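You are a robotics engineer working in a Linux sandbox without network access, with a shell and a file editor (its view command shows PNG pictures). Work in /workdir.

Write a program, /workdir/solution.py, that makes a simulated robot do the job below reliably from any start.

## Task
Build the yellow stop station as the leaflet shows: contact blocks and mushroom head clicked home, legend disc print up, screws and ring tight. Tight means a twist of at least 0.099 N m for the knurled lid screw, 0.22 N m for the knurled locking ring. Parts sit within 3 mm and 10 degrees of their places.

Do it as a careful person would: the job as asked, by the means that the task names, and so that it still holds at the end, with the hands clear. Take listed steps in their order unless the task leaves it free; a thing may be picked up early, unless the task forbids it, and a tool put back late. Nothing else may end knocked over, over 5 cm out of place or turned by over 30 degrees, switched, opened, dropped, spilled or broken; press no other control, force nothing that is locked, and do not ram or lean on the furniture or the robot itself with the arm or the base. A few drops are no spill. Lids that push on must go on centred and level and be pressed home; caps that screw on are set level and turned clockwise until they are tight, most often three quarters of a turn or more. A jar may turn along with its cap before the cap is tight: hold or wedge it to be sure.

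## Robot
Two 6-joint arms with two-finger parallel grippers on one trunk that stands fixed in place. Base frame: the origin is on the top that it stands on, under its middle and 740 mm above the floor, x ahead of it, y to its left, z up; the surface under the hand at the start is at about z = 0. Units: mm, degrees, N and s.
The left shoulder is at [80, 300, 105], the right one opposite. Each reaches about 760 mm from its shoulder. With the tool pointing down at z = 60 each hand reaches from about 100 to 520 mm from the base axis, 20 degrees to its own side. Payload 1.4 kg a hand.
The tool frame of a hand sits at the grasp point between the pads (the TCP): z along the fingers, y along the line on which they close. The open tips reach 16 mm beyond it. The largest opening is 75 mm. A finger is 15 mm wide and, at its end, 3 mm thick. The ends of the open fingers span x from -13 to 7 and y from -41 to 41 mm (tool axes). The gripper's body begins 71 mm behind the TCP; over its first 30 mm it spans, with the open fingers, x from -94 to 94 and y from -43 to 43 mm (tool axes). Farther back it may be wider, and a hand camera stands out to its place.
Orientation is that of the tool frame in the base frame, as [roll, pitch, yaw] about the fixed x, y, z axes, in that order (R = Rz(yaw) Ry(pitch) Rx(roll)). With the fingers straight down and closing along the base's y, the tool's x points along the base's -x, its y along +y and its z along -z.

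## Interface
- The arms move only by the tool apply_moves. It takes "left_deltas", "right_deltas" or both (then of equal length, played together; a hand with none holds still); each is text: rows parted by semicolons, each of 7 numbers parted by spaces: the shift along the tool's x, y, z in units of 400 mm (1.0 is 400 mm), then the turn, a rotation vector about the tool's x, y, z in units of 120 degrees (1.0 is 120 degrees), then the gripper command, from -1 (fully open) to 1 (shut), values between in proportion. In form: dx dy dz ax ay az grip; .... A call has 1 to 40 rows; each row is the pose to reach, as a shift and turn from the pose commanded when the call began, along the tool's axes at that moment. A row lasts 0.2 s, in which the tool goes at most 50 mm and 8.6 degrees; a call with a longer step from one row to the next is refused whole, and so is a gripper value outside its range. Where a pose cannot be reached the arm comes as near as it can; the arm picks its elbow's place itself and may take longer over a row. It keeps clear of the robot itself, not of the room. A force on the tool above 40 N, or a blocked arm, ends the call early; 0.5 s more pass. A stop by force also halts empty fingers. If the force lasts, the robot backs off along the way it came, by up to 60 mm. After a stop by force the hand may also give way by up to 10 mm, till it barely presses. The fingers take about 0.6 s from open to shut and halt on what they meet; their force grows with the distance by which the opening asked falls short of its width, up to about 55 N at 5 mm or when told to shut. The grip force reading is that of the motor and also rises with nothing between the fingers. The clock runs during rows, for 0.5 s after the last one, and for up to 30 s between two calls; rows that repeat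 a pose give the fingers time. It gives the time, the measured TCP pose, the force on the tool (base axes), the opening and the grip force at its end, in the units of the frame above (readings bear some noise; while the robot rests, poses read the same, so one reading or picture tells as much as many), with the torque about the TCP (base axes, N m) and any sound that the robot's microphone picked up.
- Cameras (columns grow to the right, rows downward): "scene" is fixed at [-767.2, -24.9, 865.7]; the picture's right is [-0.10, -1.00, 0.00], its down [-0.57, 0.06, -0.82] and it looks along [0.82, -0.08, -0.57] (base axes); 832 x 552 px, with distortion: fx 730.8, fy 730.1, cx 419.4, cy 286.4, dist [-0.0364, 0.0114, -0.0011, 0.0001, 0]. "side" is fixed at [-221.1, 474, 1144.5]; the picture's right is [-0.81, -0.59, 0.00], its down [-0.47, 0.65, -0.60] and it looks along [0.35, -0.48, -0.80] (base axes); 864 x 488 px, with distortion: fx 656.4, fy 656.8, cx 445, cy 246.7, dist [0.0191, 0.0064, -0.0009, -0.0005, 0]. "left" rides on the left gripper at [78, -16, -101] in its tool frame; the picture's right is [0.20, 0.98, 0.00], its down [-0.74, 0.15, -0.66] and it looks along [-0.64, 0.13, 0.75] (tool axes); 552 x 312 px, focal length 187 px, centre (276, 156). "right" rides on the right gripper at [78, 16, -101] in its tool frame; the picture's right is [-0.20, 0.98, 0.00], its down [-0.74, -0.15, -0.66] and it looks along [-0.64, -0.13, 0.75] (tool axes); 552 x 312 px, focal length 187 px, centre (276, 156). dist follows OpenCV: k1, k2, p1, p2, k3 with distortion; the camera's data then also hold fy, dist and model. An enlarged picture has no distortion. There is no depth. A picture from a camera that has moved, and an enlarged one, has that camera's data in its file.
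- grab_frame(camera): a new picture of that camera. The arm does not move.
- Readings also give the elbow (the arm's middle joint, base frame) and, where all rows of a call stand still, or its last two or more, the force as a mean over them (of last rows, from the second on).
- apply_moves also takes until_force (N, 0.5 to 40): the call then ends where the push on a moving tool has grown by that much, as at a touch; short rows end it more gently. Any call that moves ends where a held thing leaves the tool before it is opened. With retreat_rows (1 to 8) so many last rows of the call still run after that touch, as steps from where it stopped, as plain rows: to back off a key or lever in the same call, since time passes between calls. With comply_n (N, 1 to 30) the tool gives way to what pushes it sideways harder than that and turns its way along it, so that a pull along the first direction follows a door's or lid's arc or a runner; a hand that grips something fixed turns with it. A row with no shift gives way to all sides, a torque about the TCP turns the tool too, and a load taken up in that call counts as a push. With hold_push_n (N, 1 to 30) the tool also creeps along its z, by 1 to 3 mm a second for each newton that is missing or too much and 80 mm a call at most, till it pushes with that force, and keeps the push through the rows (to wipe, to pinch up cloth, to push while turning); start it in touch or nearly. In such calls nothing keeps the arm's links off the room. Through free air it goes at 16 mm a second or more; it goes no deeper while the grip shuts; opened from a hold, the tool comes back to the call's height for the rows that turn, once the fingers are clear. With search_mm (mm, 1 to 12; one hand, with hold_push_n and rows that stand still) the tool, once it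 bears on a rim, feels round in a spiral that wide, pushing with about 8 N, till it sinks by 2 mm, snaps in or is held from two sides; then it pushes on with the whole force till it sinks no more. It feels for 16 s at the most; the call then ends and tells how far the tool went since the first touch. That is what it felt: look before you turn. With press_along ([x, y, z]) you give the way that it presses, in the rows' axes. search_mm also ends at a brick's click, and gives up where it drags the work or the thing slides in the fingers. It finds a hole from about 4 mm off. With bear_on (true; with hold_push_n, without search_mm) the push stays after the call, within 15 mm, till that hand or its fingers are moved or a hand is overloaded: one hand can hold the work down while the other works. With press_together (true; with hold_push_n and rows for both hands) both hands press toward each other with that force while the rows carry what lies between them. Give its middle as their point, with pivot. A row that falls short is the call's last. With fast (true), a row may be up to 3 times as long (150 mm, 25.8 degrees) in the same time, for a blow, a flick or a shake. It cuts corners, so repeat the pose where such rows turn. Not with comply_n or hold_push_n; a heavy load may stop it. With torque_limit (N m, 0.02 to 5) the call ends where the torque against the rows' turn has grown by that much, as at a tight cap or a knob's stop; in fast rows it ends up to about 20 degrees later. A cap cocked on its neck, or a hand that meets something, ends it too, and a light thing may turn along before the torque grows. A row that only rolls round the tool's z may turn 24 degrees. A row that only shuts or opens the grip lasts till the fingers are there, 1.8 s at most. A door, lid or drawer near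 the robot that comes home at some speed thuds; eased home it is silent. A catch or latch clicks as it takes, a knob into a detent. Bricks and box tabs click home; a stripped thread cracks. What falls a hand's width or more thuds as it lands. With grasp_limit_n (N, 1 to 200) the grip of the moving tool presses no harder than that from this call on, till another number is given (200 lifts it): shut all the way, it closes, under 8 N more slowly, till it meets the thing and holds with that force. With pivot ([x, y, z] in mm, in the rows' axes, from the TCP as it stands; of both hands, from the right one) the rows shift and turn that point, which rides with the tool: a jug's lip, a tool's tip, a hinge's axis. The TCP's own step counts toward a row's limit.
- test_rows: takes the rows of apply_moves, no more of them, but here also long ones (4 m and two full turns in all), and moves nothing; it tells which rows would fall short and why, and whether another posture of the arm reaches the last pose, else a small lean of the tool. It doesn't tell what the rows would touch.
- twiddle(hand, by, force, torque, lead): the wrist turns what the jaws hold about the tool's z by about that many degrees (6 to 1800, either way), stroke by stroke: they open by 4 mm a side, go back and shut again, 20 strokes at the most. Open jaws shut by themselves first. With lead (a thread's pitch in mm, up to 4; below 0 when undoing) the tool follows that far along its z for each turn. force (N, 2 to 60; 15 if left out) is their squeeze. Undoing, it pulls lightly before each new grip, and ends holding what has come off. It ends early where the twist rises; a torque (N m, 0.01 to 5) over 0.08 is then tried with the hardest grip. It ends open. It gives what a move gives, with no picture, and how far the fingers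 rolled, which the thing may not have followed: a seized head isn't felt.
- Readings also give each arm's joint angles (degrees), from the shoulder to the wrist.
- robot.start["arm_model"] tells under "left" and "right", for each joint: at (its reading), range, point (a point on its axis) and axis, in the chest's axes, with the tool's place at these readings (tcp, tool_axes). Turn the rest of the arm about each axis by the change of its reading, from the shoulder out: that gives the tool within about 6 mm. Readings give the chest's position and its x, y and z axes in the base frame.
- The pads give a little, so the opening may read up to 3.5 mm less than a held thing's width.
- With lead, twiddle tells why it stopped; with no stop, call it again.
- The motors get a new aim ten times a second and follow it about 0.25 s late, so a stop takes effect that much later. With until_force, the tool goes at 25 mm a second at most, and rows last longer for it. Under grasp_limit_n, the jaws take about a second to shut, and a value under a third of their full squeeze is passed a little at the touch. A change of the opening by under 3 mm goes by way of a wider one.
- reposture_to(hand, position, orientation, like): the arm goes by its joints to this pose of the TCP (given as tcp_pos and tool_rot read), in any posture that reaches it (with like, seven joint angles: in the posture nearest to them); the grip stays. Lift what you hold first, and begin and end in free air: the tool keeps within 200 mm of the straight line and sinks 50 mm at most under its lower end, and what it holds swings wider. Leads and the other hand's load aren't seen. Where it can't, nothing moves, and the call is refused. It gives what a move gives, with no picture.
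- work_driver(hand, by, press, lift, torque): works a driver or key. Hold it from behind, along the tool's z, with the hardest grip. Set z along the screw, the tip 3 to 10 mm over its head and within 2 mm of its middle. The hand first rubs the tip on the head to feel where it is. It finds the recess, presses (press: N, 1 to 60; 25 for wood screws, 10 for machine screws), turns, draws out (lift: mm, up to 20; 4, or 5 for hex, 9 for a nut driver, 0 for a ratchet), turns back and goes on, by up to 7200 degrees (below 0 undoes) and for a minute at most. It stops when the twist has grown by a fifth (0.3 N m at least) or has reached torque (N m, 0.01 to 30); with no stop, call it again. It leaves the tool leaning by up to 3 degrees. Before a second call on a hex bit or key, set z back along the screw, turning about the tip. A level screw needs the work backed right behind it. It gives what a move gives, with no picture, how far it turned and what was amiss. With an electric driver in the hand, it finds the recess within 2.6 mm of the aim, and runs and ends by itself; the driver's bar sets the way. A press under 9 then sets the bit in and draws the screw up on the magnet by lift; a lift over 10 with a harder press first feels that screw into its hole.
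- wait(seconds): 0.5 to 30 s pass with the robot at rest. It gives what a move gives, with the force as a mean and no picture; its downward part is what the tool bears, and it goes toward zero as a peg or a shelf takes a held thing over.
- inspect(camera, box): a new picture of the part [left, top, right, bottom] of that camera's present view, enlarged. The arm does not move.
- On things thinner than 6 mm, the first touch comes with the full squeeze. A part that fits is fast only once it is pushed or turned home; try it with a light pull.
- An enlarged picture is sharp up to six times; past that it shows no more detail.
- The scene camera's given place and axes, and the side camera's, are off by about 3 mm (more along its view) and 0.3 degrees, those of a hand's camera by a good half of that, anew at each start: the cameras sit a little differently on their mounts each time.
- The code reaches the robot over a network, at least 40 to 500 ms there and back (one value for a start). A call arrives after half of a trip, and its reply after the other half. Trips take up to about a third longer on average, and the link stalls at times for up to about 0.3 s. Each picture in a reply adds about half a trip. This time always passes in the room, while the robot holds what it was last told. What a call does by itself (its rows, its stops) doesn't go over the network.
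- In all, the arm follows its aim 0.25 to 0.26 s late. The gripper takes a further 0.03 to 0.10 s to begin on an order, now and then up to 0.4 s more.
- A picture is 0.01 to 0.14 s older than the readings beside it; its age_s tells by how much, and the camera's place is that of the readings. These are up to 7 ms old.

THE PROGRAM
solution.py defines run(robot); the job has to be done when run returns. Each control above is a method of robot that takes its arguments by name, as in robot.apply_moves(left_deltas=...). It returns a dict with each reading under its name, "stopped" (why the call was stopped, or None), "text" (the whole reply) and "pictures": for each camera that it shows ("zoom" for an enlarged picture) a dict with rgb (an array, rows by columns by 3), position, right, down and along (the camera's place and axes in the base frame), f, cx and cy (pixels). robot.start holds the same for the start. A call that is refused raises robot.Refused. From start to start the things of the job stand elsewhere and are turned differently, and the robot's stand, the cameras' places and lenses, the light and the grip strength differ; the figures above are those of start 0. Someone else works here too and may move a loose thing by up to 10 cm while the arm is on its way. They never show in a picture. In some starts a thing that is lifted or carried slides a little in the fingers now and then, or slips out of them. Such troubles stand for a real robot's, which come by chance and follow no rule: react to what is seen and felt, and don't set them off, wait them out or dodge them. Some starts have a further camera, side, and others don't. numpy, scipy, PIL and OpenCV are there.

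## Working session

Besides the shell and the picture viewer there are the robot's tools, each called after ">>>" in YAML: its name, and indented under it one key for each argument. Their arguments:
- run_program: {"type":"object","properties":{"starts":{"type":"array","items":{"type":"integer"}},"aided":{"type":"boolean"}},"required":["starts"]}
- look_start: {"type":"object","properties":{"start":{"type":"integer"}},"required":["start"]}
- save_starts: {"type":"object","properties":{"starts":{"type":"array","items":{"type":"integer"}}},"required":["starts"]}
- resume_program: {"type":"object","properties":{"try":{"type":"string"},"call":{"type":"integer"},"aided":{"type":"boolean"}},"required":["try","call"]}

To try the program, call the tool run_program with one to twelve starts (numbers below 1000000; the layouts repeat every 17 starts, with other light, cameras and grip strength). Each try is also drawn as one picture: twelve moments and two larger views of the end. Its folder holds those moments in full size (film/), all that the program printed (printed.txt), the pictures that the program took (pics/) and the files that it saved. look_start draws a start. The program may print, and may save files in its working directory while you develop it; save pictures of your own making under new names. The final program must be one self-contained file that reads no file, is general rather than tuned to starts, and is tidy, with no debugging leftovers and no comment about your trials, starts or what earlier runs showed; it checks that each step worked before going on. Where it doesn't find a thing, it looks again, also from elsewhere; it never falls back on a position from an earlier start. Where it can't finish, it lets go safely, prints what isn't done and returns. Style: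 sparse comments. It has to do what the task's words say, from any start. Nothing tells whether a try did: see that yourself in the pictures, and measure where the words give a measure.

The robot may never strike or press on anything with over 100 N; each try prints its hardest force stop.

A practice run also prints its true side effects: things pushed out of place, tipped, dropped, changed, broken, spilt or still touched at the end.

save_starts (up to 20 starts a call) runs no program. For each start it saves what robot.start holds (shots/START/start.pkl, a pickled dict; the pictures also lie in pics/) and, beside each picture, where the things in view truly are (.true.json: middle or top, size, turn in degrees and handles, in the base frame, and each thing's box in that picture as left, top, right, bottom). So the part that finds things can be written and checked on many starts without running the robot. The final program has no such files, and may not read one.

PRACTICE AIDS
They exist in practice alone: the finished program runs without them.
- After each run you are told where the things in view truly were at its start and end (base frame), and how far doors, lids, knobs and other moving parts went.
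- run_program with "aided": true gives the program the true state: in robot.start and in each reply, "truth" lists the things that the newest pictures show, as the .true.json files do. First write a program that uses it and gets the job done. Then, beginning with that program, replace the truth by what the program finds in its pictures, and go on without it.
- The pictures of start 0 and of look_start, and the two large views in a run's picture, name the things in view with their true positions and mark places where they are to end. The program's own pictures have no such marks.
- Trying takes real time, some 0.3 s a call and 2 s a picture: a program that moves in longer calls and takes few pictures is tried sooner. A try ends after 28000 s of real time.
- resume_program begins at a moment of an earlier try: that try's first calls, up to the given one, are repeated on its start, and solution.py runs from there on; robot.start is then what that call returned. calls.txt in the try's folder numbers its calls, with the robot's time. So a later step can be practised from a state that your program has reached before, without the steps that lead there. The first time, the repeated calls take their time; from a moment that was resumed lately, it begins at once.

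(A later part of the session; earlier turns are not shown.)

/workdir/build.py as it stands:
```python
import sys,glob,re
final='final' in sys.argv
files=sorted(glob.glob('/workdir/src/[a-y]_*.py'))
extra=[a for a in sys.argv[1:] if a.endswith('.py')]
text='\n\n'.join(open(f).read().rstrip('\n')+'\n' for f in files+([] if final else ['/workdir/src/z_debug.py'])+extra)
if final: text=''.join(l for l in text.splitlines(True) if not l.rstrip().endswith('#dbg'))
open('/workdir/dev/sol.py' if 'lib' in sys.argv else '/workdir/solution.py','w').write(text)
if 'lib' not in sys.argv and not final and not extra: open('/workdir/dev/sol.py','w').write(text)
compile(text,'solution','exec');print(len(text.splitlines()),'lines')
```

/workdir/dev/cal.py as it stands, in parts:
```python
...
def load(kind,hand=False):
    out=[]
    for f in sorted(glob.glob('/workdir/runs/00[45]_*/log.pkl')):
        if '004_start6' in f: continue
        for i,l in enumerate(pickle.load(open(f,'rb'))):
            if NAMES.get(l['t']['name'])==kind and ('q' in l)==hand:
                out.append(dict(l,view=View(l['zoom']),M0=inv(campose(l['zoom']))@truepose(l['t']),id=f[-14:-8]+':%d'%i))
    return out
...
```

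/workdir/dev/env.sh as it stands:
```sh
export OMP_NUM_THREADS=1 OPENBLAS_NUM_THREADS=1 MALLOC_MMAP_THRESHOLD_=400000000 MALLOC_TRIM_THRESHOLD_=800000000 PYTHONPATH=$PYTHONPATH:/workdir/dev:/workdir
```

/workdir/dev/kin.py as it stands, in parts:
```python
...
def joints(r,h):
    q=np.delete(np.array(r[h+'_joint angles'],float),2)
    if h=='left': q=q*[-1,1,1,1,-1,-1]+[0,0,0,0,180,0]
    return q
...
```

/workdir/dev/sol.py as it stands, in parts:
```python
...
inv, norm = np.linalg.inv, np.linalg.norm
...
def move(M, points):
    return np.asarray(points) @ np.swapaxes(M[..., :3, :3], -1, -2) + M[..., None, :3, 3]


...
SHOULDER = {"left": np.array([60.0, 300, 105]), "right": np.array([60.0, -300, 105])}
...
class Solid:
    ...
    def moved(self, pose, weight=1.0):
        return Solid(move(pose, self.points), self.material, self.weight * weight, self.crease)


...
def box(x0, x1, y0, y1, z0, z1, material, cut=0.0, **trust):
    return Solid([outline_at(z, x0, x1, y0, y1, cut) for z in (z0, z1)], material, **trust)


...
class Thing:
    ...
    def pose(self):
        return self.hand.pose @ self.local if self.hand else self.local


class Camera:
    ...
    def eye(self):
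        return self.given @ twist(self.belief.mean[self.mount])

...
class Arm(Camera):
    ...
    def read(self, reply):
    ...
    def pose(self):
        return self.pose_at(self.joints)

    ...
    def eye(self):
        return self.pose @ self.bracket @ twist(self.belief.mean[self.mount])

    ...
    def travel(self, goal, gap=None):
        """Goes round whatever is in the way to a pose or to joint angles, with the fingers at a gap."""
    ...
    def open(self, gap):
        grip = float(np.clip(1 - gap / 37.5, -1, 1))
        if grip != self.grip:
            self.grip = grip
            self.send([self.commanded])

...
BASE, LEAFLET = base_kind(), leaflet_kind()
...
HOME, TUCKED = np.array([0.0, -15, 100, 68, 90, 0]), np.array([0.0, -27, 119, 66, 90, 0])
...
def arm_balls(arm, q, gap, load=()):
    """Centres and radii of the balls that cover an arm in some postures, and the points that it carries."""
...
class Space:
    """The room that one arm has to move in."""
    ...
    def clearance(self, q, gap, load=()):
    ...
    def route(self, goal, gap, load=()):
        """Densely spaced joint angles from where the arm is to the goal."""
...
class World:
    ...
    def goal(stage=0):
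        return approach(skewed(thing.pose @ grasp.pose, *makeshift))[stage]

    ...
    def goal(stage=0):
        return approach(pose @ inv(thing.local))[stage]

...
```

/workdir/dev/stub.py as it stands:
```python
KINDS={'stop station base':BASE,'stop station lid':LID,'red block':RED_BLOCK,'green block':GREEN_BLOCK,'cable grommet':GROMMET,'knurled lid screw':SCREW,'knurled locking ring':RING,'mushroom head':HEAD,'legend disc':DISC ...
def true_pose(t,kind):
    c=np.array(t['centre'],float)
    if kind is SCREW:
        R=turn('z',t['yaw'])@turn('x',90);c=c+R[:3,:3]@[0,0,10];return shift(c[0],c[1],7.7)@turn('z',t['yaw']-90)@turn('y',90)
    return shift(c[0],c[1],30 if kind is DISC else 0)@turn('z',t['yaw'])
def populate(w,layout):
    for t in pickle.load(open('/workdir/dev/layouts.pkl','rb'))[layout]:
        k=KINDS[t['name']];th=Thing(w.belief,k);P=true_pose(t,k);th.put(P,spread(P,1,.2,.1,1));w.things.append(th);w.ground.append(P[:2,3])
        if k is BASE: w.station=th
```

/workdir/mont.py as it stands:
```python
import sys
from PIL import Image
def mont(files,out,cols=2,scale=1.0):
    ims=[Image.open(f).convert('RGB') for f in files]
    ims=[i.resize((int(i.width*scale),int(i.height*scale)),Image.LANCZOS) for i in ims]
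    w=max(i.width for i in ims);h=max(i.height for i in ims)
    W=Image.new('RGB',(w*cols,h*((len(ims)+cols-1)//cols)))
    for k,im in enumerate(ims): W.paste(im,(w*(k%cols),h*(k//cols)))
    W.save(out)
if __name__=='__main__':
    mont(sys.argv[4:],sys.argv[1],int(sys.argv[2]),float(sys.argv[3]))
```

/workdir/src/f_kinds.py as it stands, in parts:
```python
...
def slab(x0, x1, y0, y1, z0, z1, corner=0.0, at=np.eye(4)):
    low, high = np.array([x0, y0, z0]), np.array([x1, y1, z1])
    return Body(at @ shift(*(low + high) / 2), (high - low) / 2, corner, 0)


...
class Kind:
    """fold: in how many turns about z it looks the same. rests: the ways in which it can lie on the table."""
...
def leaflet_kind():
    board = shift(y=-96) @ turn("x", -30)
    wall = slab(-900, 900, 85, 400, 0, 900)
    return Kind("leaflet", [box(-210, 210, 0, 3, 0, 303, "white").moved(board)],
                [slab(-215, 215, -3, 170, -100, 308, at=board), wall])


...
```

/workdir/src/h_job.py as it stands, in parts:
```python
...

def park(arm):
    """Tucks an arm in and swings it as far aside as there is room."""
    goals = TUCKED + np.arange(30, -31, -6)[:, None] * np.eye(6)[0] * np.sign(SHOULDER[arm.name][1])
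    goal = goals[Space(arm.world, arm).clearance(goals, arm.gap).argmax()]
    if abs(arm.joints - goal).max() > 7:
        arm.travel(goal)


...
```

View /tmp/a.png

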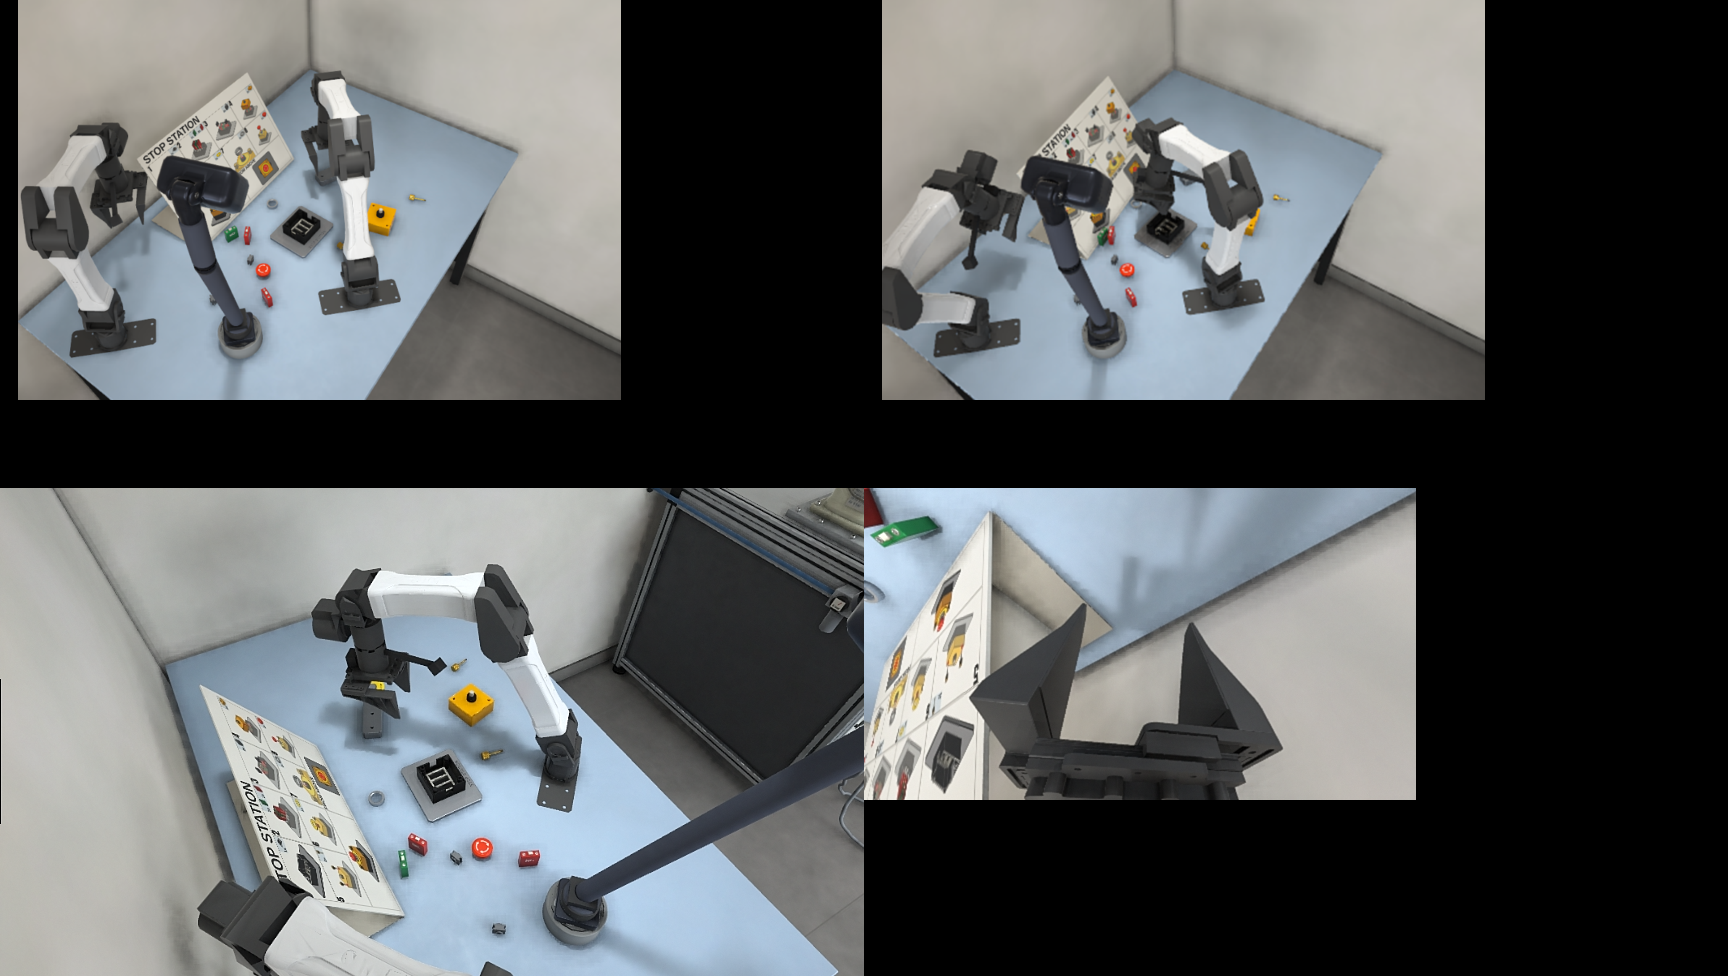

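```bash
cd /workdir && . dev/env.sh && python3 build.py lib && cat > /tmp/t.py <<'EOF'
exec(open('/workdir/dev/sol.py').read());exec(open('/workdir/dev/stub.py').read())
class R: pass
for s in range(17):
    r=R();r.start=pickle.load(open(f'/workdir/shots/{s}/start.pkl','rb'));w=World(r);populate(w,s%17)
    out=[]
    for arm in w.arms:
        goals = TUCKED + np.arange(30, -31, -6)[:, None] * np.eye(6)[0] * np.sign(SHOULDER[arm.name][1])
        sp=Space(w,arm);cl=sp.clearance(goals,arm.gap);goal=goals[cl.argmax()]
        try:
            p=sp.route(goal,arm.gap);c=sp.clearance(p,arm.gap)
            out.append('%s q %s goal %.0f c0 %.1f min %.1f end %.1f'%(arm.name,arm.joints.round(),goal[0],c[0],c.min(),c[-1]))
            if s==12 and arm.name=='left': print(np.c_[p,c][::3])
        except Trouble as e: out.append('trouble')
    print(s,*out)
EOF
python3 /tmp/t.py
```

```text
1224 lines
0 right q [ 1. 26. 72. 83. 90.  1.] goal -30 c0 20.0 min 20.0 end 20.0 left q [ -1. -21. 111.  61.  90.  -1.] goal 0 c0 2.5 min 2.5 end 20.0
1 right q [ 0. 27. 72. 83. 90.  0.] goal -30 c0 20.0 min 20.0 end 20.0 left q [ -1. -21. 111.  61.  90.  -1.] goal 0 c0 -0.1 min -0.1 end 20.0
2 right q [-62.  22.  80.  77.  90. -62.] goal -30 c0 20.0 min 20.0 end 20.0 left q [-11.   4. 100.  76.  91. -11.] goal -30 c0 -70.0 min -70.0 end 20.0
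3 right q [ 0. 26. 74. 82. 89.  1.] goal -30 c0 20.0 min 20.0 end 20.0 left q [-11.   4.  98.  79.  91. -11.] goal 0 c0 11.7 min 11.7 end 20.0
4 right q [ 1. 26. 73. 83. 90.  1.] goal -30 c0 20.0 min 20.0 end 20.0 left q [ -1. -21. 111.  61.  90.  -1.] goal 0 c0 -3.7 min -3.7 end 20.0
5 right q [-62.  22.  80.  77.  90. -61.] goal -30 c0 20.0 min 20.0 end 20.0 left q [-11.   4. 100.  76.  90. -11.] goal -12 c0 -7.7 min -7.7 end 20.0
6 right q [ 0. 26. 74. 82. 90.  1.] goal -30 c0 20.0 min 20.0 end 20.0 left q [-11.   4. 102.  75.  90. -11.] goal -18 c0 -41.2 min -41.2 end 20.0
7 right q [ 1. 26. 73. 83. 89.  1.] goal -30 c0 20.0 min 20.0 end 20.0 left q [-11.   4.  99.  78.  90. -11.] goal 0 c0 7.3 min 7.3 end 20.0
8 right q [ 1. 26. 74. 83. 89.  0.] goal -30 c0 20.0 min 20.0 end 20.0 left q [-0. 25. 76. 79. 90. -1.] goal 30 c0 20.0 min 20.0 end 20.0
9 right q [ 1. 26. 74. 82. 90.  1.] goal -30 c0 20.0 min 20.0 end 20.0 left q [-1. 25. 77. 79. 91. -1.] goal 30 c0 20.0 min 20.0 end 20.0
10 right q [ 0. 26. 74. 82. 90.  1.] goal -30 c0 20.0 min 20.0 end 20.0 left q [-12.  25.  74.  82.  90. -12.] goal 0 c0 -34.8 min -34.8 end 20.0
11 right q [ 0. 26. 74. 81. 89.  1.] goal -30 c0 20.0 min 20.0 end 20.0 left q [ -1. -21. 111.  61.  90.  -1.] goal -18 c0 -44.9 min -44.9 end 20.0
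[[-11.12   4.26  96.59  80.42  90.25 -11.11 -57.35]
 [-12.19   1.96  97.99  79.27  90.23 -10.19 -47.52]
 [-13.8   -1.5  100.07  77.54  90.2   -8.8  -33.39]
 [-15.41  -4.96 102.16  75.81  90.17  -7.41 -24.21]
 [-17.02  -8.42 104.25  74.08  90.14  -6.02 -15.02]
 [-18.63 -11.87 106.34  72.36  90.1   -4.63  -5.86]
 [-20.24 -15.33 108.43  70.63  90.07  -3.24   3.24]
 [-21.85 -18.79 110.52  68.9   90.04  -1.85  12.25]
 [-23.46 -22.25 112.6   67.18  90.01  -0.46  20.  ]
 [-24.   -24.84 115.58  66.36  90.     0.    20.  ]
 [-24.   -27.   119.    66.    90.     0.    20.  ]]
12 right q [ 1. 26. 74. 81. 90.  1.] goal -30 c0 20.0 min 20.0 end 20.0 left q [-11.   4.  97.  80.  90. -11.] goal -24 c0 -57.3 min -57.3 end 20.0
13 right q [ 0. 26. 74. 82. 90.  1.] goal -30 c0 20.0 min 20.0 end 20.0 left q [-11.   4.  97.  79.  90. -11.] goal 0 c0 0.3 min 0.3 end 20.0
14 right q [ 1. 26. 73. 83. 89.  1.] goal -30 c0 20.0 min 20.0 end 20.0 left q [-12.  25.  76.  80.  91. -12.] goal 6 c0 -31.7 min -31.7 end 20.0
15 right q [ 0. 26. 73. 83. 90.  1.] goal -30 c0 20.0 min 20.0 end 20.0 left q [-12.  25.  73.  83.  91. -12.] goal 18 c0 -27.5 min -27.5 end 20.0
16 right q [ 1. 26. 74. 82. 90.  1.] goal -30 c0 20.0 min 20.0 end 20.0 left q [-11.   4. 100.  77.  91. -11.] goal 0 c0 5.8 min 5.8 end 20.0
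```

```bash
cd /workdir && . dev/env.sh && cat > /tmp/t.py <<'EOF'
exec(open('/workdir/dev/sol.py').read());exec(open('/workdir/dev/stub.py').read())
class R: pass
for s in range(17):
    r=R();r.start=pickle.load(open(f'/workdir/shots/{s}/start.pkl','rb'));w=World(r);populate(w,s%17)
    lf=[t for t in w.things if t.kind is LEAFLET][0];arm=w.arms[1]
    c,rad=arm_balls(arm,arm.joints[None],arm.gap);X=move(inv(lf.pose),c[0])
    k=(X[:,1]+rad).argmax()
    lf.bodies=lf.bodies[:1]
    print(s,lf.pose[:2,3],'yaw %.0f'%np.degrees(np.arctan2(lf.pose[1,0],lf.pose[0,0])),'max y %.0f at'%(X[k,1]+rad[k]),X[k].round(),'max x %.0f'%(X[:,0]+rad).max(),'clear',Space(w,arm).clearance(arm.joints[None],arm.gap), 'axis',move(inv(lf.pose),[SHOULDER['left']]).round())
EOF
python3 /tmp/t.py; python3 mont.py /tmp/a.png 3 0.62 shots/{2,4,6,10,11,14}/pics/*side.png
```

```text
0 [525.  63.] yaw -45 max y 83 at [-335.   69.  262.] max x -248 clear [20.] axis [[-496. -161.  105.]]
1 [546.  38.] yaw -45 max y 85 at [-368.   71.  260.] max x -281 clear [20.] axis [[-529. -158.  105.]]
2 [471.  21.] yaw -41 max y 155 at [-194.  113.  290.] max x -152 clear [-39.69] axis [[-493.  -59.  105.]]
3 [563.  18.] yaw -46 max y 73 at [-269.   31.  300.] max x -227 clear [20.] axis [[-552. -166.  105.]]
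4 [520.  67.] yaw -44 max y 89 at [-328.   75.  260.] max x -242 clear [20.] axis [[-493. -152.  105.]]
5 [570.  11.] yaw -42 max y 93 at [-276.   51.  291.] max x -234 clear [20.] axis [[-572. -126.  105.]]
6 [493.  14.] yaw -46 max y 126 at [-223.   84.  285.] max x -181 clear [-12.87] axis [[-507. -113.  105.]]
7 [582.  -1.] yaw -45 max y 78 at [-295.   36.  297.] max x -253 clear [20.] axis [[-582. -156.  105.]]
8 [584. 120.] yaw -87 max y -34 at [-180.  -76.  279.] max x -116 clear [20.] axis [[-207. -514.  105.]]
9 [610.  84.] yaw -89 max y -66 at [-213. -108.  277.] max x -148 clear [20.] axis [[-226. -546.  105.]]
10 [606. -17.] yaw -45 max y 120 at [-244.   78.  289.] max x -202 clear [-1.02] axis [[-610. -162.  105.]]
11 [508.  30.] yaw -43 max y 130 at [-343.  116.  260.] max x -258 clear [20.] axis [[-512. -108.  105.]]
12 [490.   0.] yaw -45 max y 142 at [-230.  100.  306.] max x -188 clear [-4.93] axis [[-516.  -92.  105.]]
13 [533.  42.] yaw -46 max y 78 at [-231.   36.  302.] max x -189 clear [0.25] axis [[-514. -161.  105.]]
14 [603. -10.] yaw -45 max y 117 at [-237.   75.  282.] max x -195 clear [-11.04] axis [[-603. -165.  105.]]
15 [610. -31.] yaw -48 max y 112 at [-261.   70.  293.] max x -219 clear [12.11] axis [[-614. -187.  105.]]
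16 [549.  32.] yaw -46 max y 74 at [-249.   32.  291.] max x -207 clear [5.75] axis [[-532. -166.  105.]]
```

View /tmp/a.png

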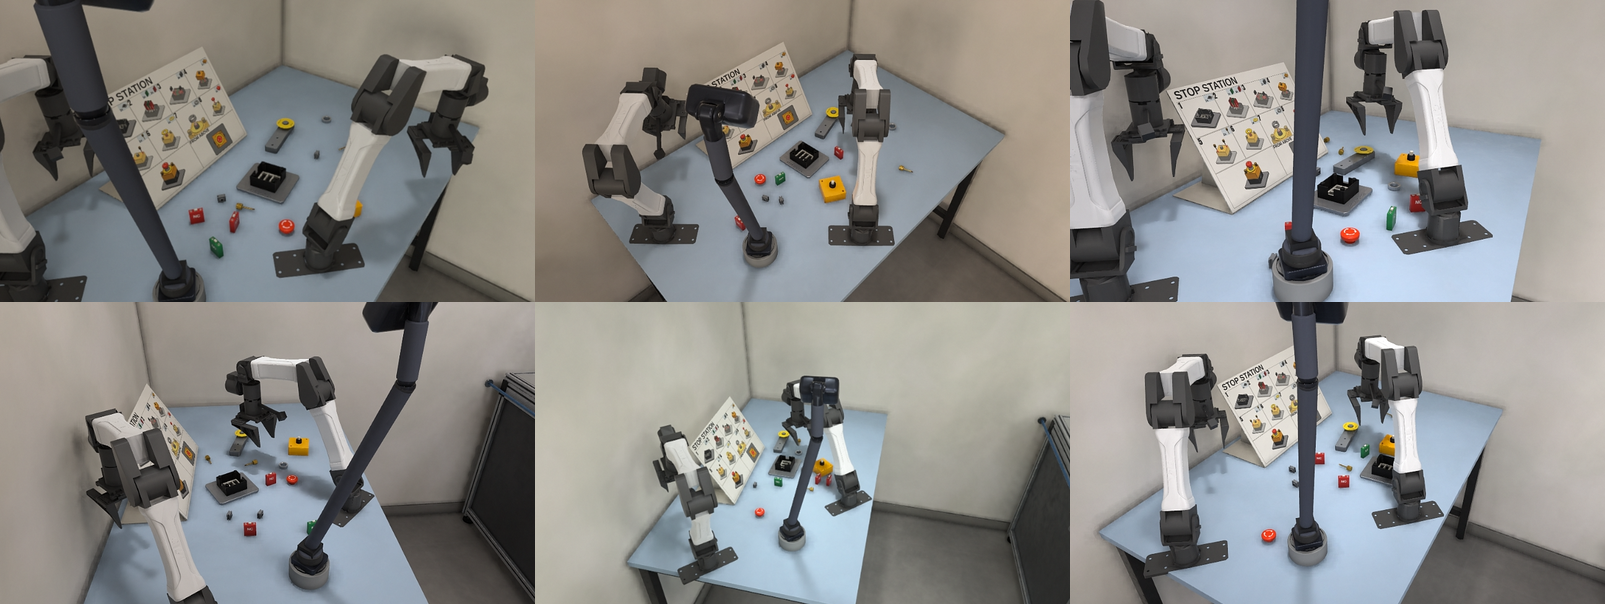

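```bash
cd /workdir && . dev/env.sh && python3 - <<'EOF'
import re
p='src/f_kinds.py';s=open(p).read()
s=s.replace('''    wall = slab(-900, 900, 85, 400, 0, 900)
    return Kind("leaflet", [box(-210, 210, 0, 3, 0, 303, "white").moved(board)],
                [slab(-215, 215, -3, 170, -100, 308, at=board), wall])
''','''    bodies = [slab(-213, 213, -3, back, -100, up, at=board) for back, up in ((8, 306), (85, 250), (170, 175))]
    return Kind("leaflet", [box(-210, 210, 0, 3, 0, 303, "white").moved(board)], bodies)
''')
open(p,'w').write(s)
p='src/h_job.py';s=open(p).read()
s=s.replace('''def park(arm):
    """Tucks an arm in and swings it as far aside as there is room."""
    goals = TUCKED + np.arange(30, -31, -6)[:, None] * np.eye(6)[0] * np.sign(SHOULDER[arm.name][1])
    goal = goals[Space(arm.world, arm).clearance(goals, arm.gap).argmax()]
    if abs(arm.joints - goal).max() > 7:
        arm.travel(goal)
''','''def wall_off(world, leaflet):
    """Keeps the arms from going further behind the leaflet than they stand now."""
    back = 85
    for arm in world.arms:
        centres, radii = arm_balls(arm, arm.joints[None], arm.gap)
        back = max(back, (move(inv(leaflet.pose), centres[0])[:, 1] + radii).max() + 3)
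    leaflet.bodies = leaflet.kind.bodies + [slab(-900, 900, back, 500, 0, 900)]


def park(arm):
    """Tucks an arm in, then swings it as far aside as there is room."""
    swings = np.r_[arm.joints[0], np.arange(30, -31, -6) * np.sign(SHOULDER[arm.name][1])]
    goals = TUCKED + swings[:, None] * np.eye(6)[0]
    room = Space(arm.world, arm).clearance(goals, arm.gap)
    for goal in [goals[0]] * (room[0] > 10).item() + [goals[1 + room[1:].argmax()]]:
        if abs(arm.joints - goal).max() > 7:
            arm.travel(goal)
''')
open(p,'w').write(s)
p='dev/stub.py';s=open(p).read()
s+="        if k is LEAFLET: wall_off(w,th)\n"
open(p,'w').write(s)
EOF
python3 build.py lib; cat > /tmp/t.py <<'EOF'
exec(open('/workdir/dev/sol.py').read());exec(open('/workdir/dev/stub.py').read())
class R: pass
for s in range(17):
    r=R();r.start=pickle.load(open(f'/workdir/shots/{s}/start.pkl','rb'));w=World(r);populate(w,s%17)
    arm=w.arms[1];goal=TUCKED+arm.joints[0]*np.eye(6)[0];sp=Space(w,arm)
    p=sp.route(goal,arm.gap);print(s,sp.clearance(p,arm.gap)[::3].round(),p[:,0].min().round(),p[:,0].max().round())
EOF
python3 /tmp/t.py; python3 build.py dev/x2.py
```

```text
1234 lines
0 [ 3. 11. 20. 20.] -1.0 -1.0
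1 [ 3. 11. 20. 20.] -1.0 -1.0
2 [-28. -23. -17. -11.  -9.  -3.   6.  15.  20.  20.] -11.0 -11.0
3 [12. 17. 20. 20. 20. 20. 20. 20. 20. 20.] -11.0 -11.0
4 [ 3. 11. 20. 20.] -1.0 -1.0
5 [ 3.  7. 14. 18. 20. 20. 20. 20. 20. 20.] -11.0 -11.0
6 [-11.  -6.   2.  10.  18.  20.  20.  20.  20.  20.] -11.0 -11.0
7 [ 7. 12. 19. 20. 20. 20. 20. 20. 20. 20.] -11.0 -11.0
8 [20. 20. 20. 20. 20. 20. 20. 20. 20. 20. 20. 20. 20. 20. 20. 20.] -0.0 -0.0
9 [20. 20. 20. 20. 20. 20. 20. 20. 20. 20. 20. 20. 20. 20. 20. 20.] -1.0 -1.0
10 [ 2.  8. 15. 20. 20. 20. 20. 20. 20. 20. 20. 20. 20. 20. 20. 20.] -12.0 -12.0
11 [ 3. 11. 20. 20.] -1.0 -1.0
12 [-1.  3. 11. 18. 20. 20. 20. 20. 20. 20.] -11.0 -11.0
13 [ 2. 13. 18. 19. 20. 20. 20. 20. 20. 20.] -11.0 -11.0
14 [-8. -0. 12. 20. 20. 20. 20. 20. 20. 20. 20. 20. 20. 20. 20. 20.] -12.0 -12.0
15 [ 3. 10. 17. 20. 20. 20. 20. 20. 20. 20. 20. 20. 20. 20. 20. 20.] -12.0 -12.0
16 [ 8. 16. 20. 20. 20. 20. 20. 20. 20. 20.] -11.0 -11.0
1290 lines
```

>>> run_program:
  starts: [3]
  aided: true

```text
start 3: the program ran to its end; ended at 393 s after 159 calls; force stops 0; side effects: none; picture: runs/015_start3/film.png
truly, at the start (base frame, mm): stop station base middle [380.0, -214.0, 24.0], turned 47.0 degrees; cable grommet middle [440.0, -133.0, 10.0], turned -3.0 degrees; cable grommet middle [239.0, -36.0, 10.0], turned 127.0 degrees; stop station lid middle [459.0, -444.0, 30.0], turned 30.0 degrees; legend disc middle [576.0, -224.0, 31.0], turned -57.0 degrees; contact block middle [323.0, 17.0, 22.0], turned -90.0 degrees; contact block middle [230.0, -163.0, 22.0], turned 19.0 degrees; contact block middle [291.0, -38.0, 22.0], turned 157.0 degrees; knurled lid screw middle [443.0, -54.0, 8.0], turned 10.0 degrees; knurled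 lid screw middle [303.0, -128.0, 8.0], turned -99.0 degrees; knurled locking ring middle [608.0, -407.0, 5.0], turned 108.0 degrees; mushroom head middle [70.0, -77.0, 11.0], turned -7.0 degrees; screw holder middle [551.0, -186.0, 18.0], turned -57.0 degrees; stop station leaflet middle [563.0, 18.0, 133.0], turned -46.0 degrees
truly, at the end (base frame, mm): stop station base middle [379.0, -214.0, 24.0], turned 47.0 degrees; cable grommet middle [440.0, -133.0, 10.0], turned -3.0 degrees; cable grommet middle [239.0, -36.0, 10.0], turned 127.0 degrees; stop station lid middle [379.0, -214.0, 73.0], turned 47.0 degrees; legend disc middle [576.0, -224.0, 31.0], turned -57.0 degrees; contact block middle [323.0, 17.0, 22.0], turned -90.0 degrees; contact block middle [230.0, -163.0, 22.0], turned 19.0 degrees; contact block middle [291.0, -38.0, 22.0], turned 157.0 degrees; knurled lid screw middle [379.0, -175.0, 67.0], turned 73.0 degrees; knurled lid screw middle [303.0, -128.0, 8.0], turned -99.0 degrees; mushroom head middle [70.0, -77.0, 11.0], turned -7.0 degrees; screw holder middle [551.0, -186.0, 18.0], turned -57.0 degrees; stop station leaflet middle [563.0, 18.0, 133.0], turned -46.0 degrees
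```

```bash
cd /workdir && grep -v ' ok s=0.[789]' runs/015_start3/log.txt | cut -c1-250 | tail -90
```

```text
  plan lid right total 3.6 direct lean 12 w 20.6 0.0 None tilt 0.00
  at grasp [ 1.33  0.23 -0.47 -0.14  0.01  0.13]
  shut 20.8 20.6 51.1
  miss [-0.09  0.52  8.21  0.22  0.14  0.05]
  >> sunk t=62 F [0.2, 0.5, 0.8] T [-0.03, 0.14, 0.0] gap 20.8 []
  seat [ 0.19  0.7  -0.3   0.17  0.12  0.1 ]
  press 15 F [0.62, -0.64, 14.0] z 92.7 []
  seat [ 0.45  0.78 -0.9   0.23  0.05  0.01]
  seat [ 0.08  0.26 -0.6   0.38  0.15  0.02]
  seat [-0.07  0.67 -0.48  0.84  0.44 -0.01]
  >> done t=68 F [-1.1, -0.2, -1.4] T [-0.01, -0.04, 0.02] gap 27.7 []
CHECKPOINT 42 lid 
  plan screw right total 16.1 [234.8  88.    7.7] lean 22 w 15.4 0.0 None tilt -0.00
  at grasp [-1.02 -0.76 -1.69  0.23  0.07 -0.31]
  at grasp [-0.43 -0.42 -1.38  0.2  -0.04  0.06]
  shut 14.3 15.4 50.8
  plan screw right total 8.4 direct lean -35 w 15.4 0.0 None tilt 0.00
  fit025 right screw ok LOOSE s=0.95 z=1.4 len=125 [ 0.06  0.02  6.06  0.36  0.02 -0.01]
  at grasp [ 1.18  0.25 -0.69  0.08  0.09  0.07]
  at grasp [-0.47  0.07 -0.86  0.14 -0.11 -0.  ]
  shut 14.6 15.4 50.9
CHECKPOINT 75 holding screw 
  miss [-1.11 -0.65  4.68 -0.07  0.   -0.19]
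  miss [-1.16  0.85  4.09  0.14  0.06 -0.01]
  miss [ 0.25  1.32  4.15  0.   -0.08  0.22]
  miss [-2.24 -0.54  3.25 -0.05  0.4   0.14]
  miss [-1.07 -0.28  4.14 -0.07 -0.09 -0.16]
  miss [ 0.11  0.91  4.57  0.06 -0.13  0.1 ]
  miss [-0.18  0.62  3.56  0.07  0.01  0.28]
  miss [-1.56 -0.05  4.04 -0.14 -0.04  0.07]
  seat [-1.62  1.03 37.61 -0.07  0.16  0.22]
  >> sunk t=175 F [0.0, -0.3, 1.0] T [0.0, 0.02, 0.04] gap 14.6 []
  seat [ 0.79 -0.8  15.58 -0.17 -0.27 -0.23]
  fit052 right base ok LOOSE s=0.75 z=1.0 len=376 [-0.44  0.24 -0.26 -0.1  -0.09  0.46]
  seat [ 1.08 -0.97 16.26 -0.08 -0.18 -0.7 ]
  fit055 right screw ok s=0.68 z=1.9 len=61 [ -0.16   0.33 -15.17   0.03   0.21  -0.03]
  seat [ 1.02 -1.01  1.08  0.07 -0.02 -0.72]
  >> done t=178 F [0.9, -1.5, -2.5] T [0.05, -0.08, 0.04] gap 24.5 []
CHECKPOINT 103 screw in 
  fit057 scene screw ok s=0.64 z=0.5 len=27 [-0.43  0.11  0.09 -0.04  0.07  0.01]
  fit059 side screw ok LOOSE s=0.56 z=0.8 len=61 [ 1.02 -0.92  0.62 -0.07  0.35  2.1 ]
sweep 96.0 -147.0
  fit061 right screw ok LOOSE s=0.58 z=0.7 len=64 [-1.62  2.17  0.13 -0.08 -0.17 -0.91]
  >> shut t=192 F [-1.4, -1.6, -0.7] T [0.01, -0.05, 0.01] gap 14.8 []
  >> stroke t=204 F [3.3, -0.6, 2.9] T [-0.03, -0.02, 0.06] gap 14.8 []
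   lag [ 0.29 -0.27  1.13 -0.71 -0.03  0.51] roll 114.35610551895657 114.44401657113299 [([379.0, -175.0, 70.0], -148.0)]
  fit063 right screw ok s=0.58 z=0.3 len=62 [ 0.15 -0.07  0.1  -0.04 -0.14  0.5 ]
  seat [ 0.19  0.4   1.56 -0.07  0.06  1.39]
  >> shut t=218 F [-1.9, -0.6, 0.2] T [-0.03, -0.04, 0.0] gap 14.8 []
  >> stroke t=231 F [4.3, 0.5, 2.8] T [-0.16, 0.16, 0.04] gap 14.8 []
   lag [ 0.27 -0.51  0.83 -0.28  0.06  0.53] roll 114.39347095835666 114.50131100962845 [([379.0, -175.0, 69.0], -30.0)]
  fit065 right screw ok s=0.60 z=0.4 len=64 [ 0.08 -0.13 -0.46 -0.05 -0.17 -0.03]
  seat [ 0.2   0.31  1.12 -0.19 -0.09  1.38]
  >> shut t=244 F [-0.8, 0.5, 0.0] T [-0.04, 0.04, 0.0] gap 14.6 []
  >> stroke t=257 F [3.2, -0.7, 2.6] T [-0.01, -0.09, 0.06] gap 14.6 []
   lag [ 0.25 -0.31  0.74 -0.32  0.29  0.56] roll 114.36823697649412 114.50548423420345 [([379.0, -175.0, 69.0], 90.0)]
  fit067 right screw ok s=0.64 z=0.3 len=63 [ 0.08 -0.12 -0.3  -0.03 -0.13  0.27]
  seat [ 0.2   0.21  0.83 -0.29 -0.2   1.67]
  >> shut t=269 F [-1.5, 1.0, 0.5] T [-0.01, -0.12, -0.02] gap 14.7 []
  >> stroke t=282 F [3.6, -0.3, 2.1] T [-0.03, -0.05, 0.05] gap 14.7 []
   lag [ 0.17 -0.41  0.95 -0.7  -0.13  0.3 ] roll 114.64727018326752 114.52466205622919 [([379.0, -175.0, 68.0], -154.0)]
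  fit069 right screw ok s=0.58 z=0.4 len=64 [ 0.07 -0.11 -0.27  0.02 -0.21 -0.06]
  seat [ 0.21  0.11  0.57 -0.38 -0.4   1.63]
  >> shut t=296 F [0.3, 1.1, 0.4] T [-0.08, 0.04, -0.03] gap 14.9 []
  >> stroke t=307 F [4.0, 0.0, 2.1] T [-0.09, 0.14, 0.06] gap 14.9 []
   lag [ 0.32 -0.43  0.71 -0.33  0.38  0.38] roll 114.55735025212496 114.51769664433422 [([379.0, -175.0, 68.0], -38.0)]
  fit071 right screw ok s=0.61 z=0.5 len=65 [ 0.03 -0.29 -0.26 -0.07 -0.15 -0.03]
  seat [ 0.13 -0.11  0.31 -0.53 -0.49  1.6 ]
  >> shut t=319 F [-0.6, 1.0, -0.9] T [0.08, -0.05, 0.03] gap 14.8 []
  >> stroke t=330 F [0.9, -0.7, 0.4] T [0.02, -0.06, 0.2] gap 14.8 []
   lag [ 0.29 -0.46  0.86 -0.38  0.34  1.25] roll 113.67692382682053 114.50962507114339 [([379.0, -175.0, 67.0], 82.0)]
  fit073 right screw ok s=0.65 z=0.5 len=63 [ 0.05 -0.33  0.04 -0.09 -0.06 -0.49]
  seat [ 0.04 -0.38  0.34 -0.64 -0.51  1.12]
  >> shut t=343 F [-0.3, 0.3, 0.0] T [-0.04, -0.07, -0.01] gap 14.9 []
  >> stroke t=356 F [3.4, 0.2, 2.2] T [0.0, -0.07, 0.13] gap 14.9 []
   lag [ 0.41 -0.25  0.68 -0.38  0.21  1.37] roll 113.55760149008013 114.50486215858196 [([379.0, -175.0, 67.0], 76.0)]
  fit075 right screw ok s=0.65 z=0.1 len=63 [ 0.01 -0.02 -0.02 -0.05 -0.08 -0.07]
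  seat [ 0.04 -0.4   0.34 -0.73 -0.55  1.05]
  >> shut t=368 F [0.1, -0.1, 0.1] T [-0.01, -0.07, 0.01] gap 14.8 []
  >> stroke t=383 F [3.5, -1.2, 2.6] T [0.06, -0.13, 0.11] gap 14.7 []
   lag [ 0.39 -0.46  0.88 -0.5   0.39  1.47] roll 113.45649545251261 114.5018307971992 [([379.0, -175.0, 67.0], 73.0)]
  fit077 right screw ok s=0.57 z=0.1 len=63 [ 0.04 -0.01  0.04  0.01 -0.12 -0.02]
  seat [ 0.06 -0.42  0.38 -0.78 -0.67  1.04]
  fit079 scene screw BAD s=0.00 z=0.0 len=0 [ 0. -0.  0. -0. -0. -0.]
  fit081 side screw BAD s=0.00 z=0.0 len=0 [ 0. -0.  0. -0. -0. -0.]
```

View /workdir/runs/015_start3/film.png

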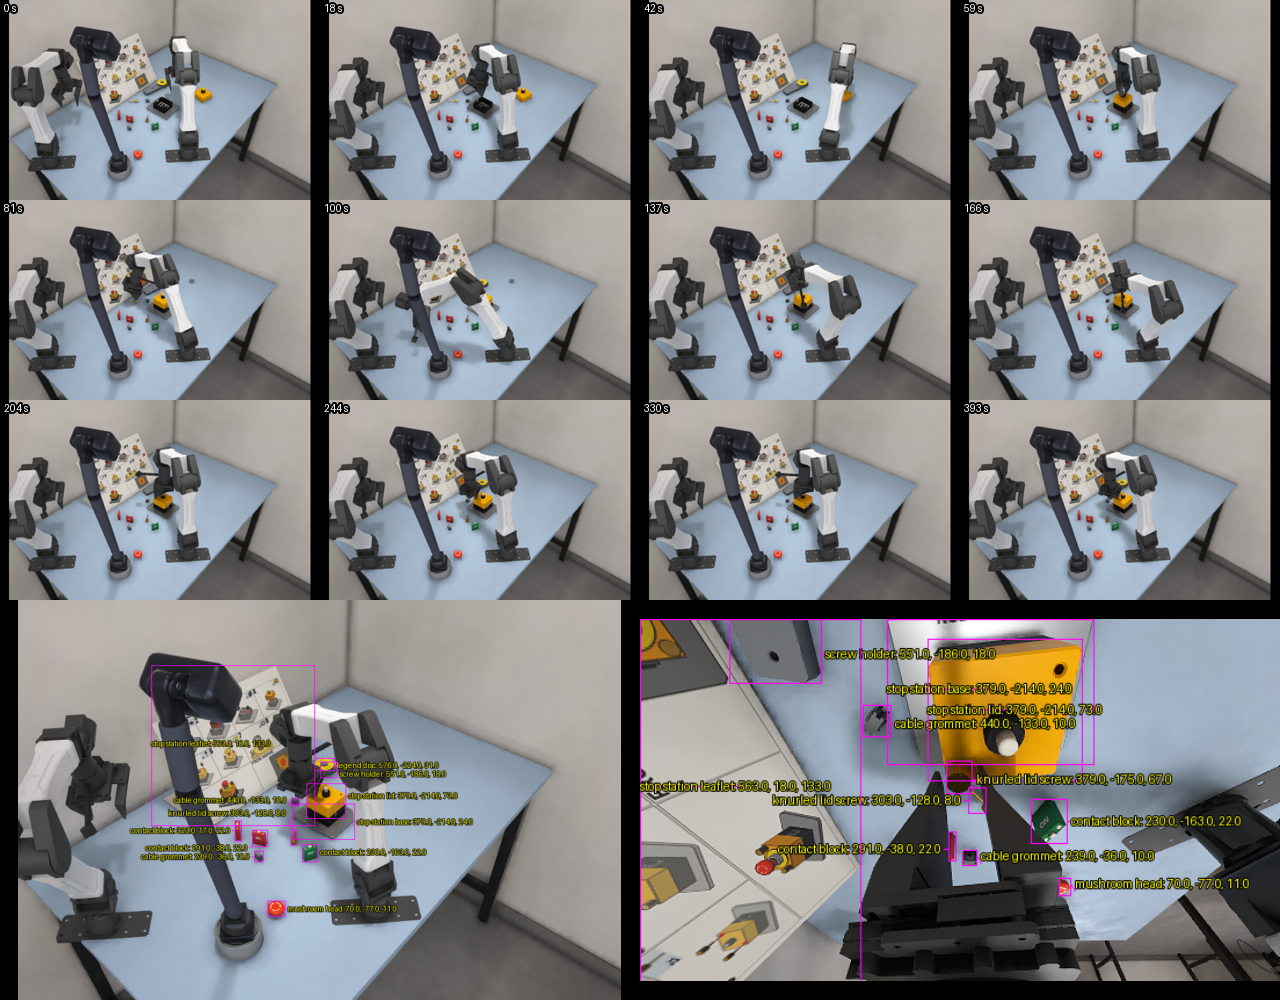

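```bash
cd /workdir && sed -n '/CHECKPOINT 75/,/sunk/p' runs/015_start3/log.txt | cut -c1-150; sed -n 76,104p runs/015_start3/calls.txt | tr '\n' ';'; . dev/env.sh; python3 mont.py /tmp/a.png 3 1 runs/015_start3/fits/{047,048,052,053,055,063}.jpg
```

```text
CHECKPOINT 75 holding screw 
  fit030 right base ok s=0.87 z=1.4 len=318 [-1.    0.27  1.03  0.11 -0.05  0.07]
  fit031 right screw(held) ok s=0.94 z=0.3 len=106 [ 0.08 -0.02 -0.02  0.04 -0.07  0.  ]
  fit032 right base ok s=0.86 z=1.2 len=326 [ 0.32  1.03  0.08  0.02 -0.    0.25]
  fit033 right screw(held) ok s=0.94 z=0.3 len=104 [ 0.08 -0.02  0.01  0.02 -0.14  0.02]
  miss [-1.11 -0.65  4.68 -0.07  0.   -0.19]
  fit034 right base ok s=0.88 z=0.4 len=336 [-0.04  0.04  0.07 -0.03 -0.04  0.03]
  fit035 right screw(held) ok s=0.90 z=0.2 len=106 [ 0.02 -0.01  0.02  0.01 -0.11  0.01]
  miss [-1.16  0.85  4.09  0.14  0.06 -0.01]
  fit036 right base ok s=0.88 z=0.9 len=327 [-0.35 -0.54  0.04 -0.04 -0.01 -0.1 ]
  fit037 right screw(held) ok s=0.93 z=0.3 len=106 [ 0.04 -0.01  0.01  0.01 -0.12  0.02]
  miss [ 0.25  1.32  4.15  0.   -0.08  0.22]
  fit038 right base ok s=0.87 z=0.6 len=337 [ 0.23  0.4   0.02 -0.01 -0.02  0.07]
  fit039 right screw(held) ok s=0.91 z=0.1 len=106 [-0.01 -0.01 -0.01 -0.01  0.04  0.02]
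  miss [-2.24 -0.54  3.25 -0.05  0.4   0.14]
  fit040 right base ok s=0.87 z=0.9 len=338 [ 0.22  0.43 -0.11  0.02 -0.    0.07]
  fit041 right screw(held) ok s=0.91 z=0.2 len=106 [ 0.04 -0.01  0.    0.   -0.05  0.02]
  miss [-1.07 -0.28  4.14 -0.07 -0.09 -0.16]
  fit042 right base ok s=0.87 z=0.2 len=331 [ 0.06  0.11  0.01 -0.   -0.    0.02]
  fit043 right screw(held) ok s=0.93 z=0.2 len=106 [ 0.03 -0.    0.01  0.01 -0.06  0.02]
  miss [ 0.11  0.91  4.57  0.06 -0.13  0.1 ]
  fit044 right base ok s=0.87 z=0.8 len=335 [ 0.03  0.29 -0.1   0.02  0.02  0.05]
  fit045 right screw(held) ok s=0.91 z=0.1 len=106 [ 0.    0.    0.01 -0.01 -0.08  0.01]
  miss [-0.18  0.62  3.56  0.07  0.01  0.28]
  fit046 right base ok s=0.87 z=0.6 len=335 [ 0.   -0.11  0.09 -0.02 -0.02 -0.01]
  fit047 right screw(held) ok s=0.89 z=0.1 len=106 [ 0.01 -0.01  0.   -0.01 -0.05  0.02]
  miss [-1.56 -0.05  4.04 -0.14 -0.04  0.07]
  fit048 scene base ok s=0.72 z=1.0 len=346 [-0.59  2.08 -0.22  0.14  0.06 -0.32]
  fit049 scene screw(held) ok s=0.85 z=0.7 len=27 [-0.35  0.3  -0.3   0.01  0.09  0.01]
  fit050 side base ok s=0.92 z=1.5 len=187 [-0.81 -2.15  5.12 -0.16  0.02 -0.41]
  fit051 side screw(held) ok s=0.70 z=1.5 len=64 [-0.49 -0.43 -0.76 -0.06  0.12  0.04]
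  seat [-1.62  1.03 37.61 -0.07  0.16  0.22]
  >> sunk t=175 F [0.0, -0.3, 1.0] T [0.0, 0.02, 0.04] gap 14.6 []
76 136.5 s apply_moves;77 138.2 s apply_moves;78 140.2 s apply_moves;79 140.3 s inspect;80 141.9 s apply_moves;81 145.2 s apply_moves;82 145.3 s inspect;83 148.7 s apply_moves;84 148.9 s inspect;85 152.3 s apply_moves;86 152.4 s inspect;87 155.8 s apply_moves;88 155.9 s inspect;89 159.3 s apply_moves;90 159.5 s inspect;91 162.9 s apply_moves;92 163.0 s inspect;93 166.4 s apply_moves;94 166.6 s inspect;95 170.0 s apply_moves;96 170.1 s inspect;97 170.4 s inspect;98 171.0 s inspect;99 174.8 s apply_moves;100 174.9 s inspect;101 176.2 s apply_moves;102 178.4 s apply_moves;103 178.6 s inspect;104 179.0 s inspect;
```

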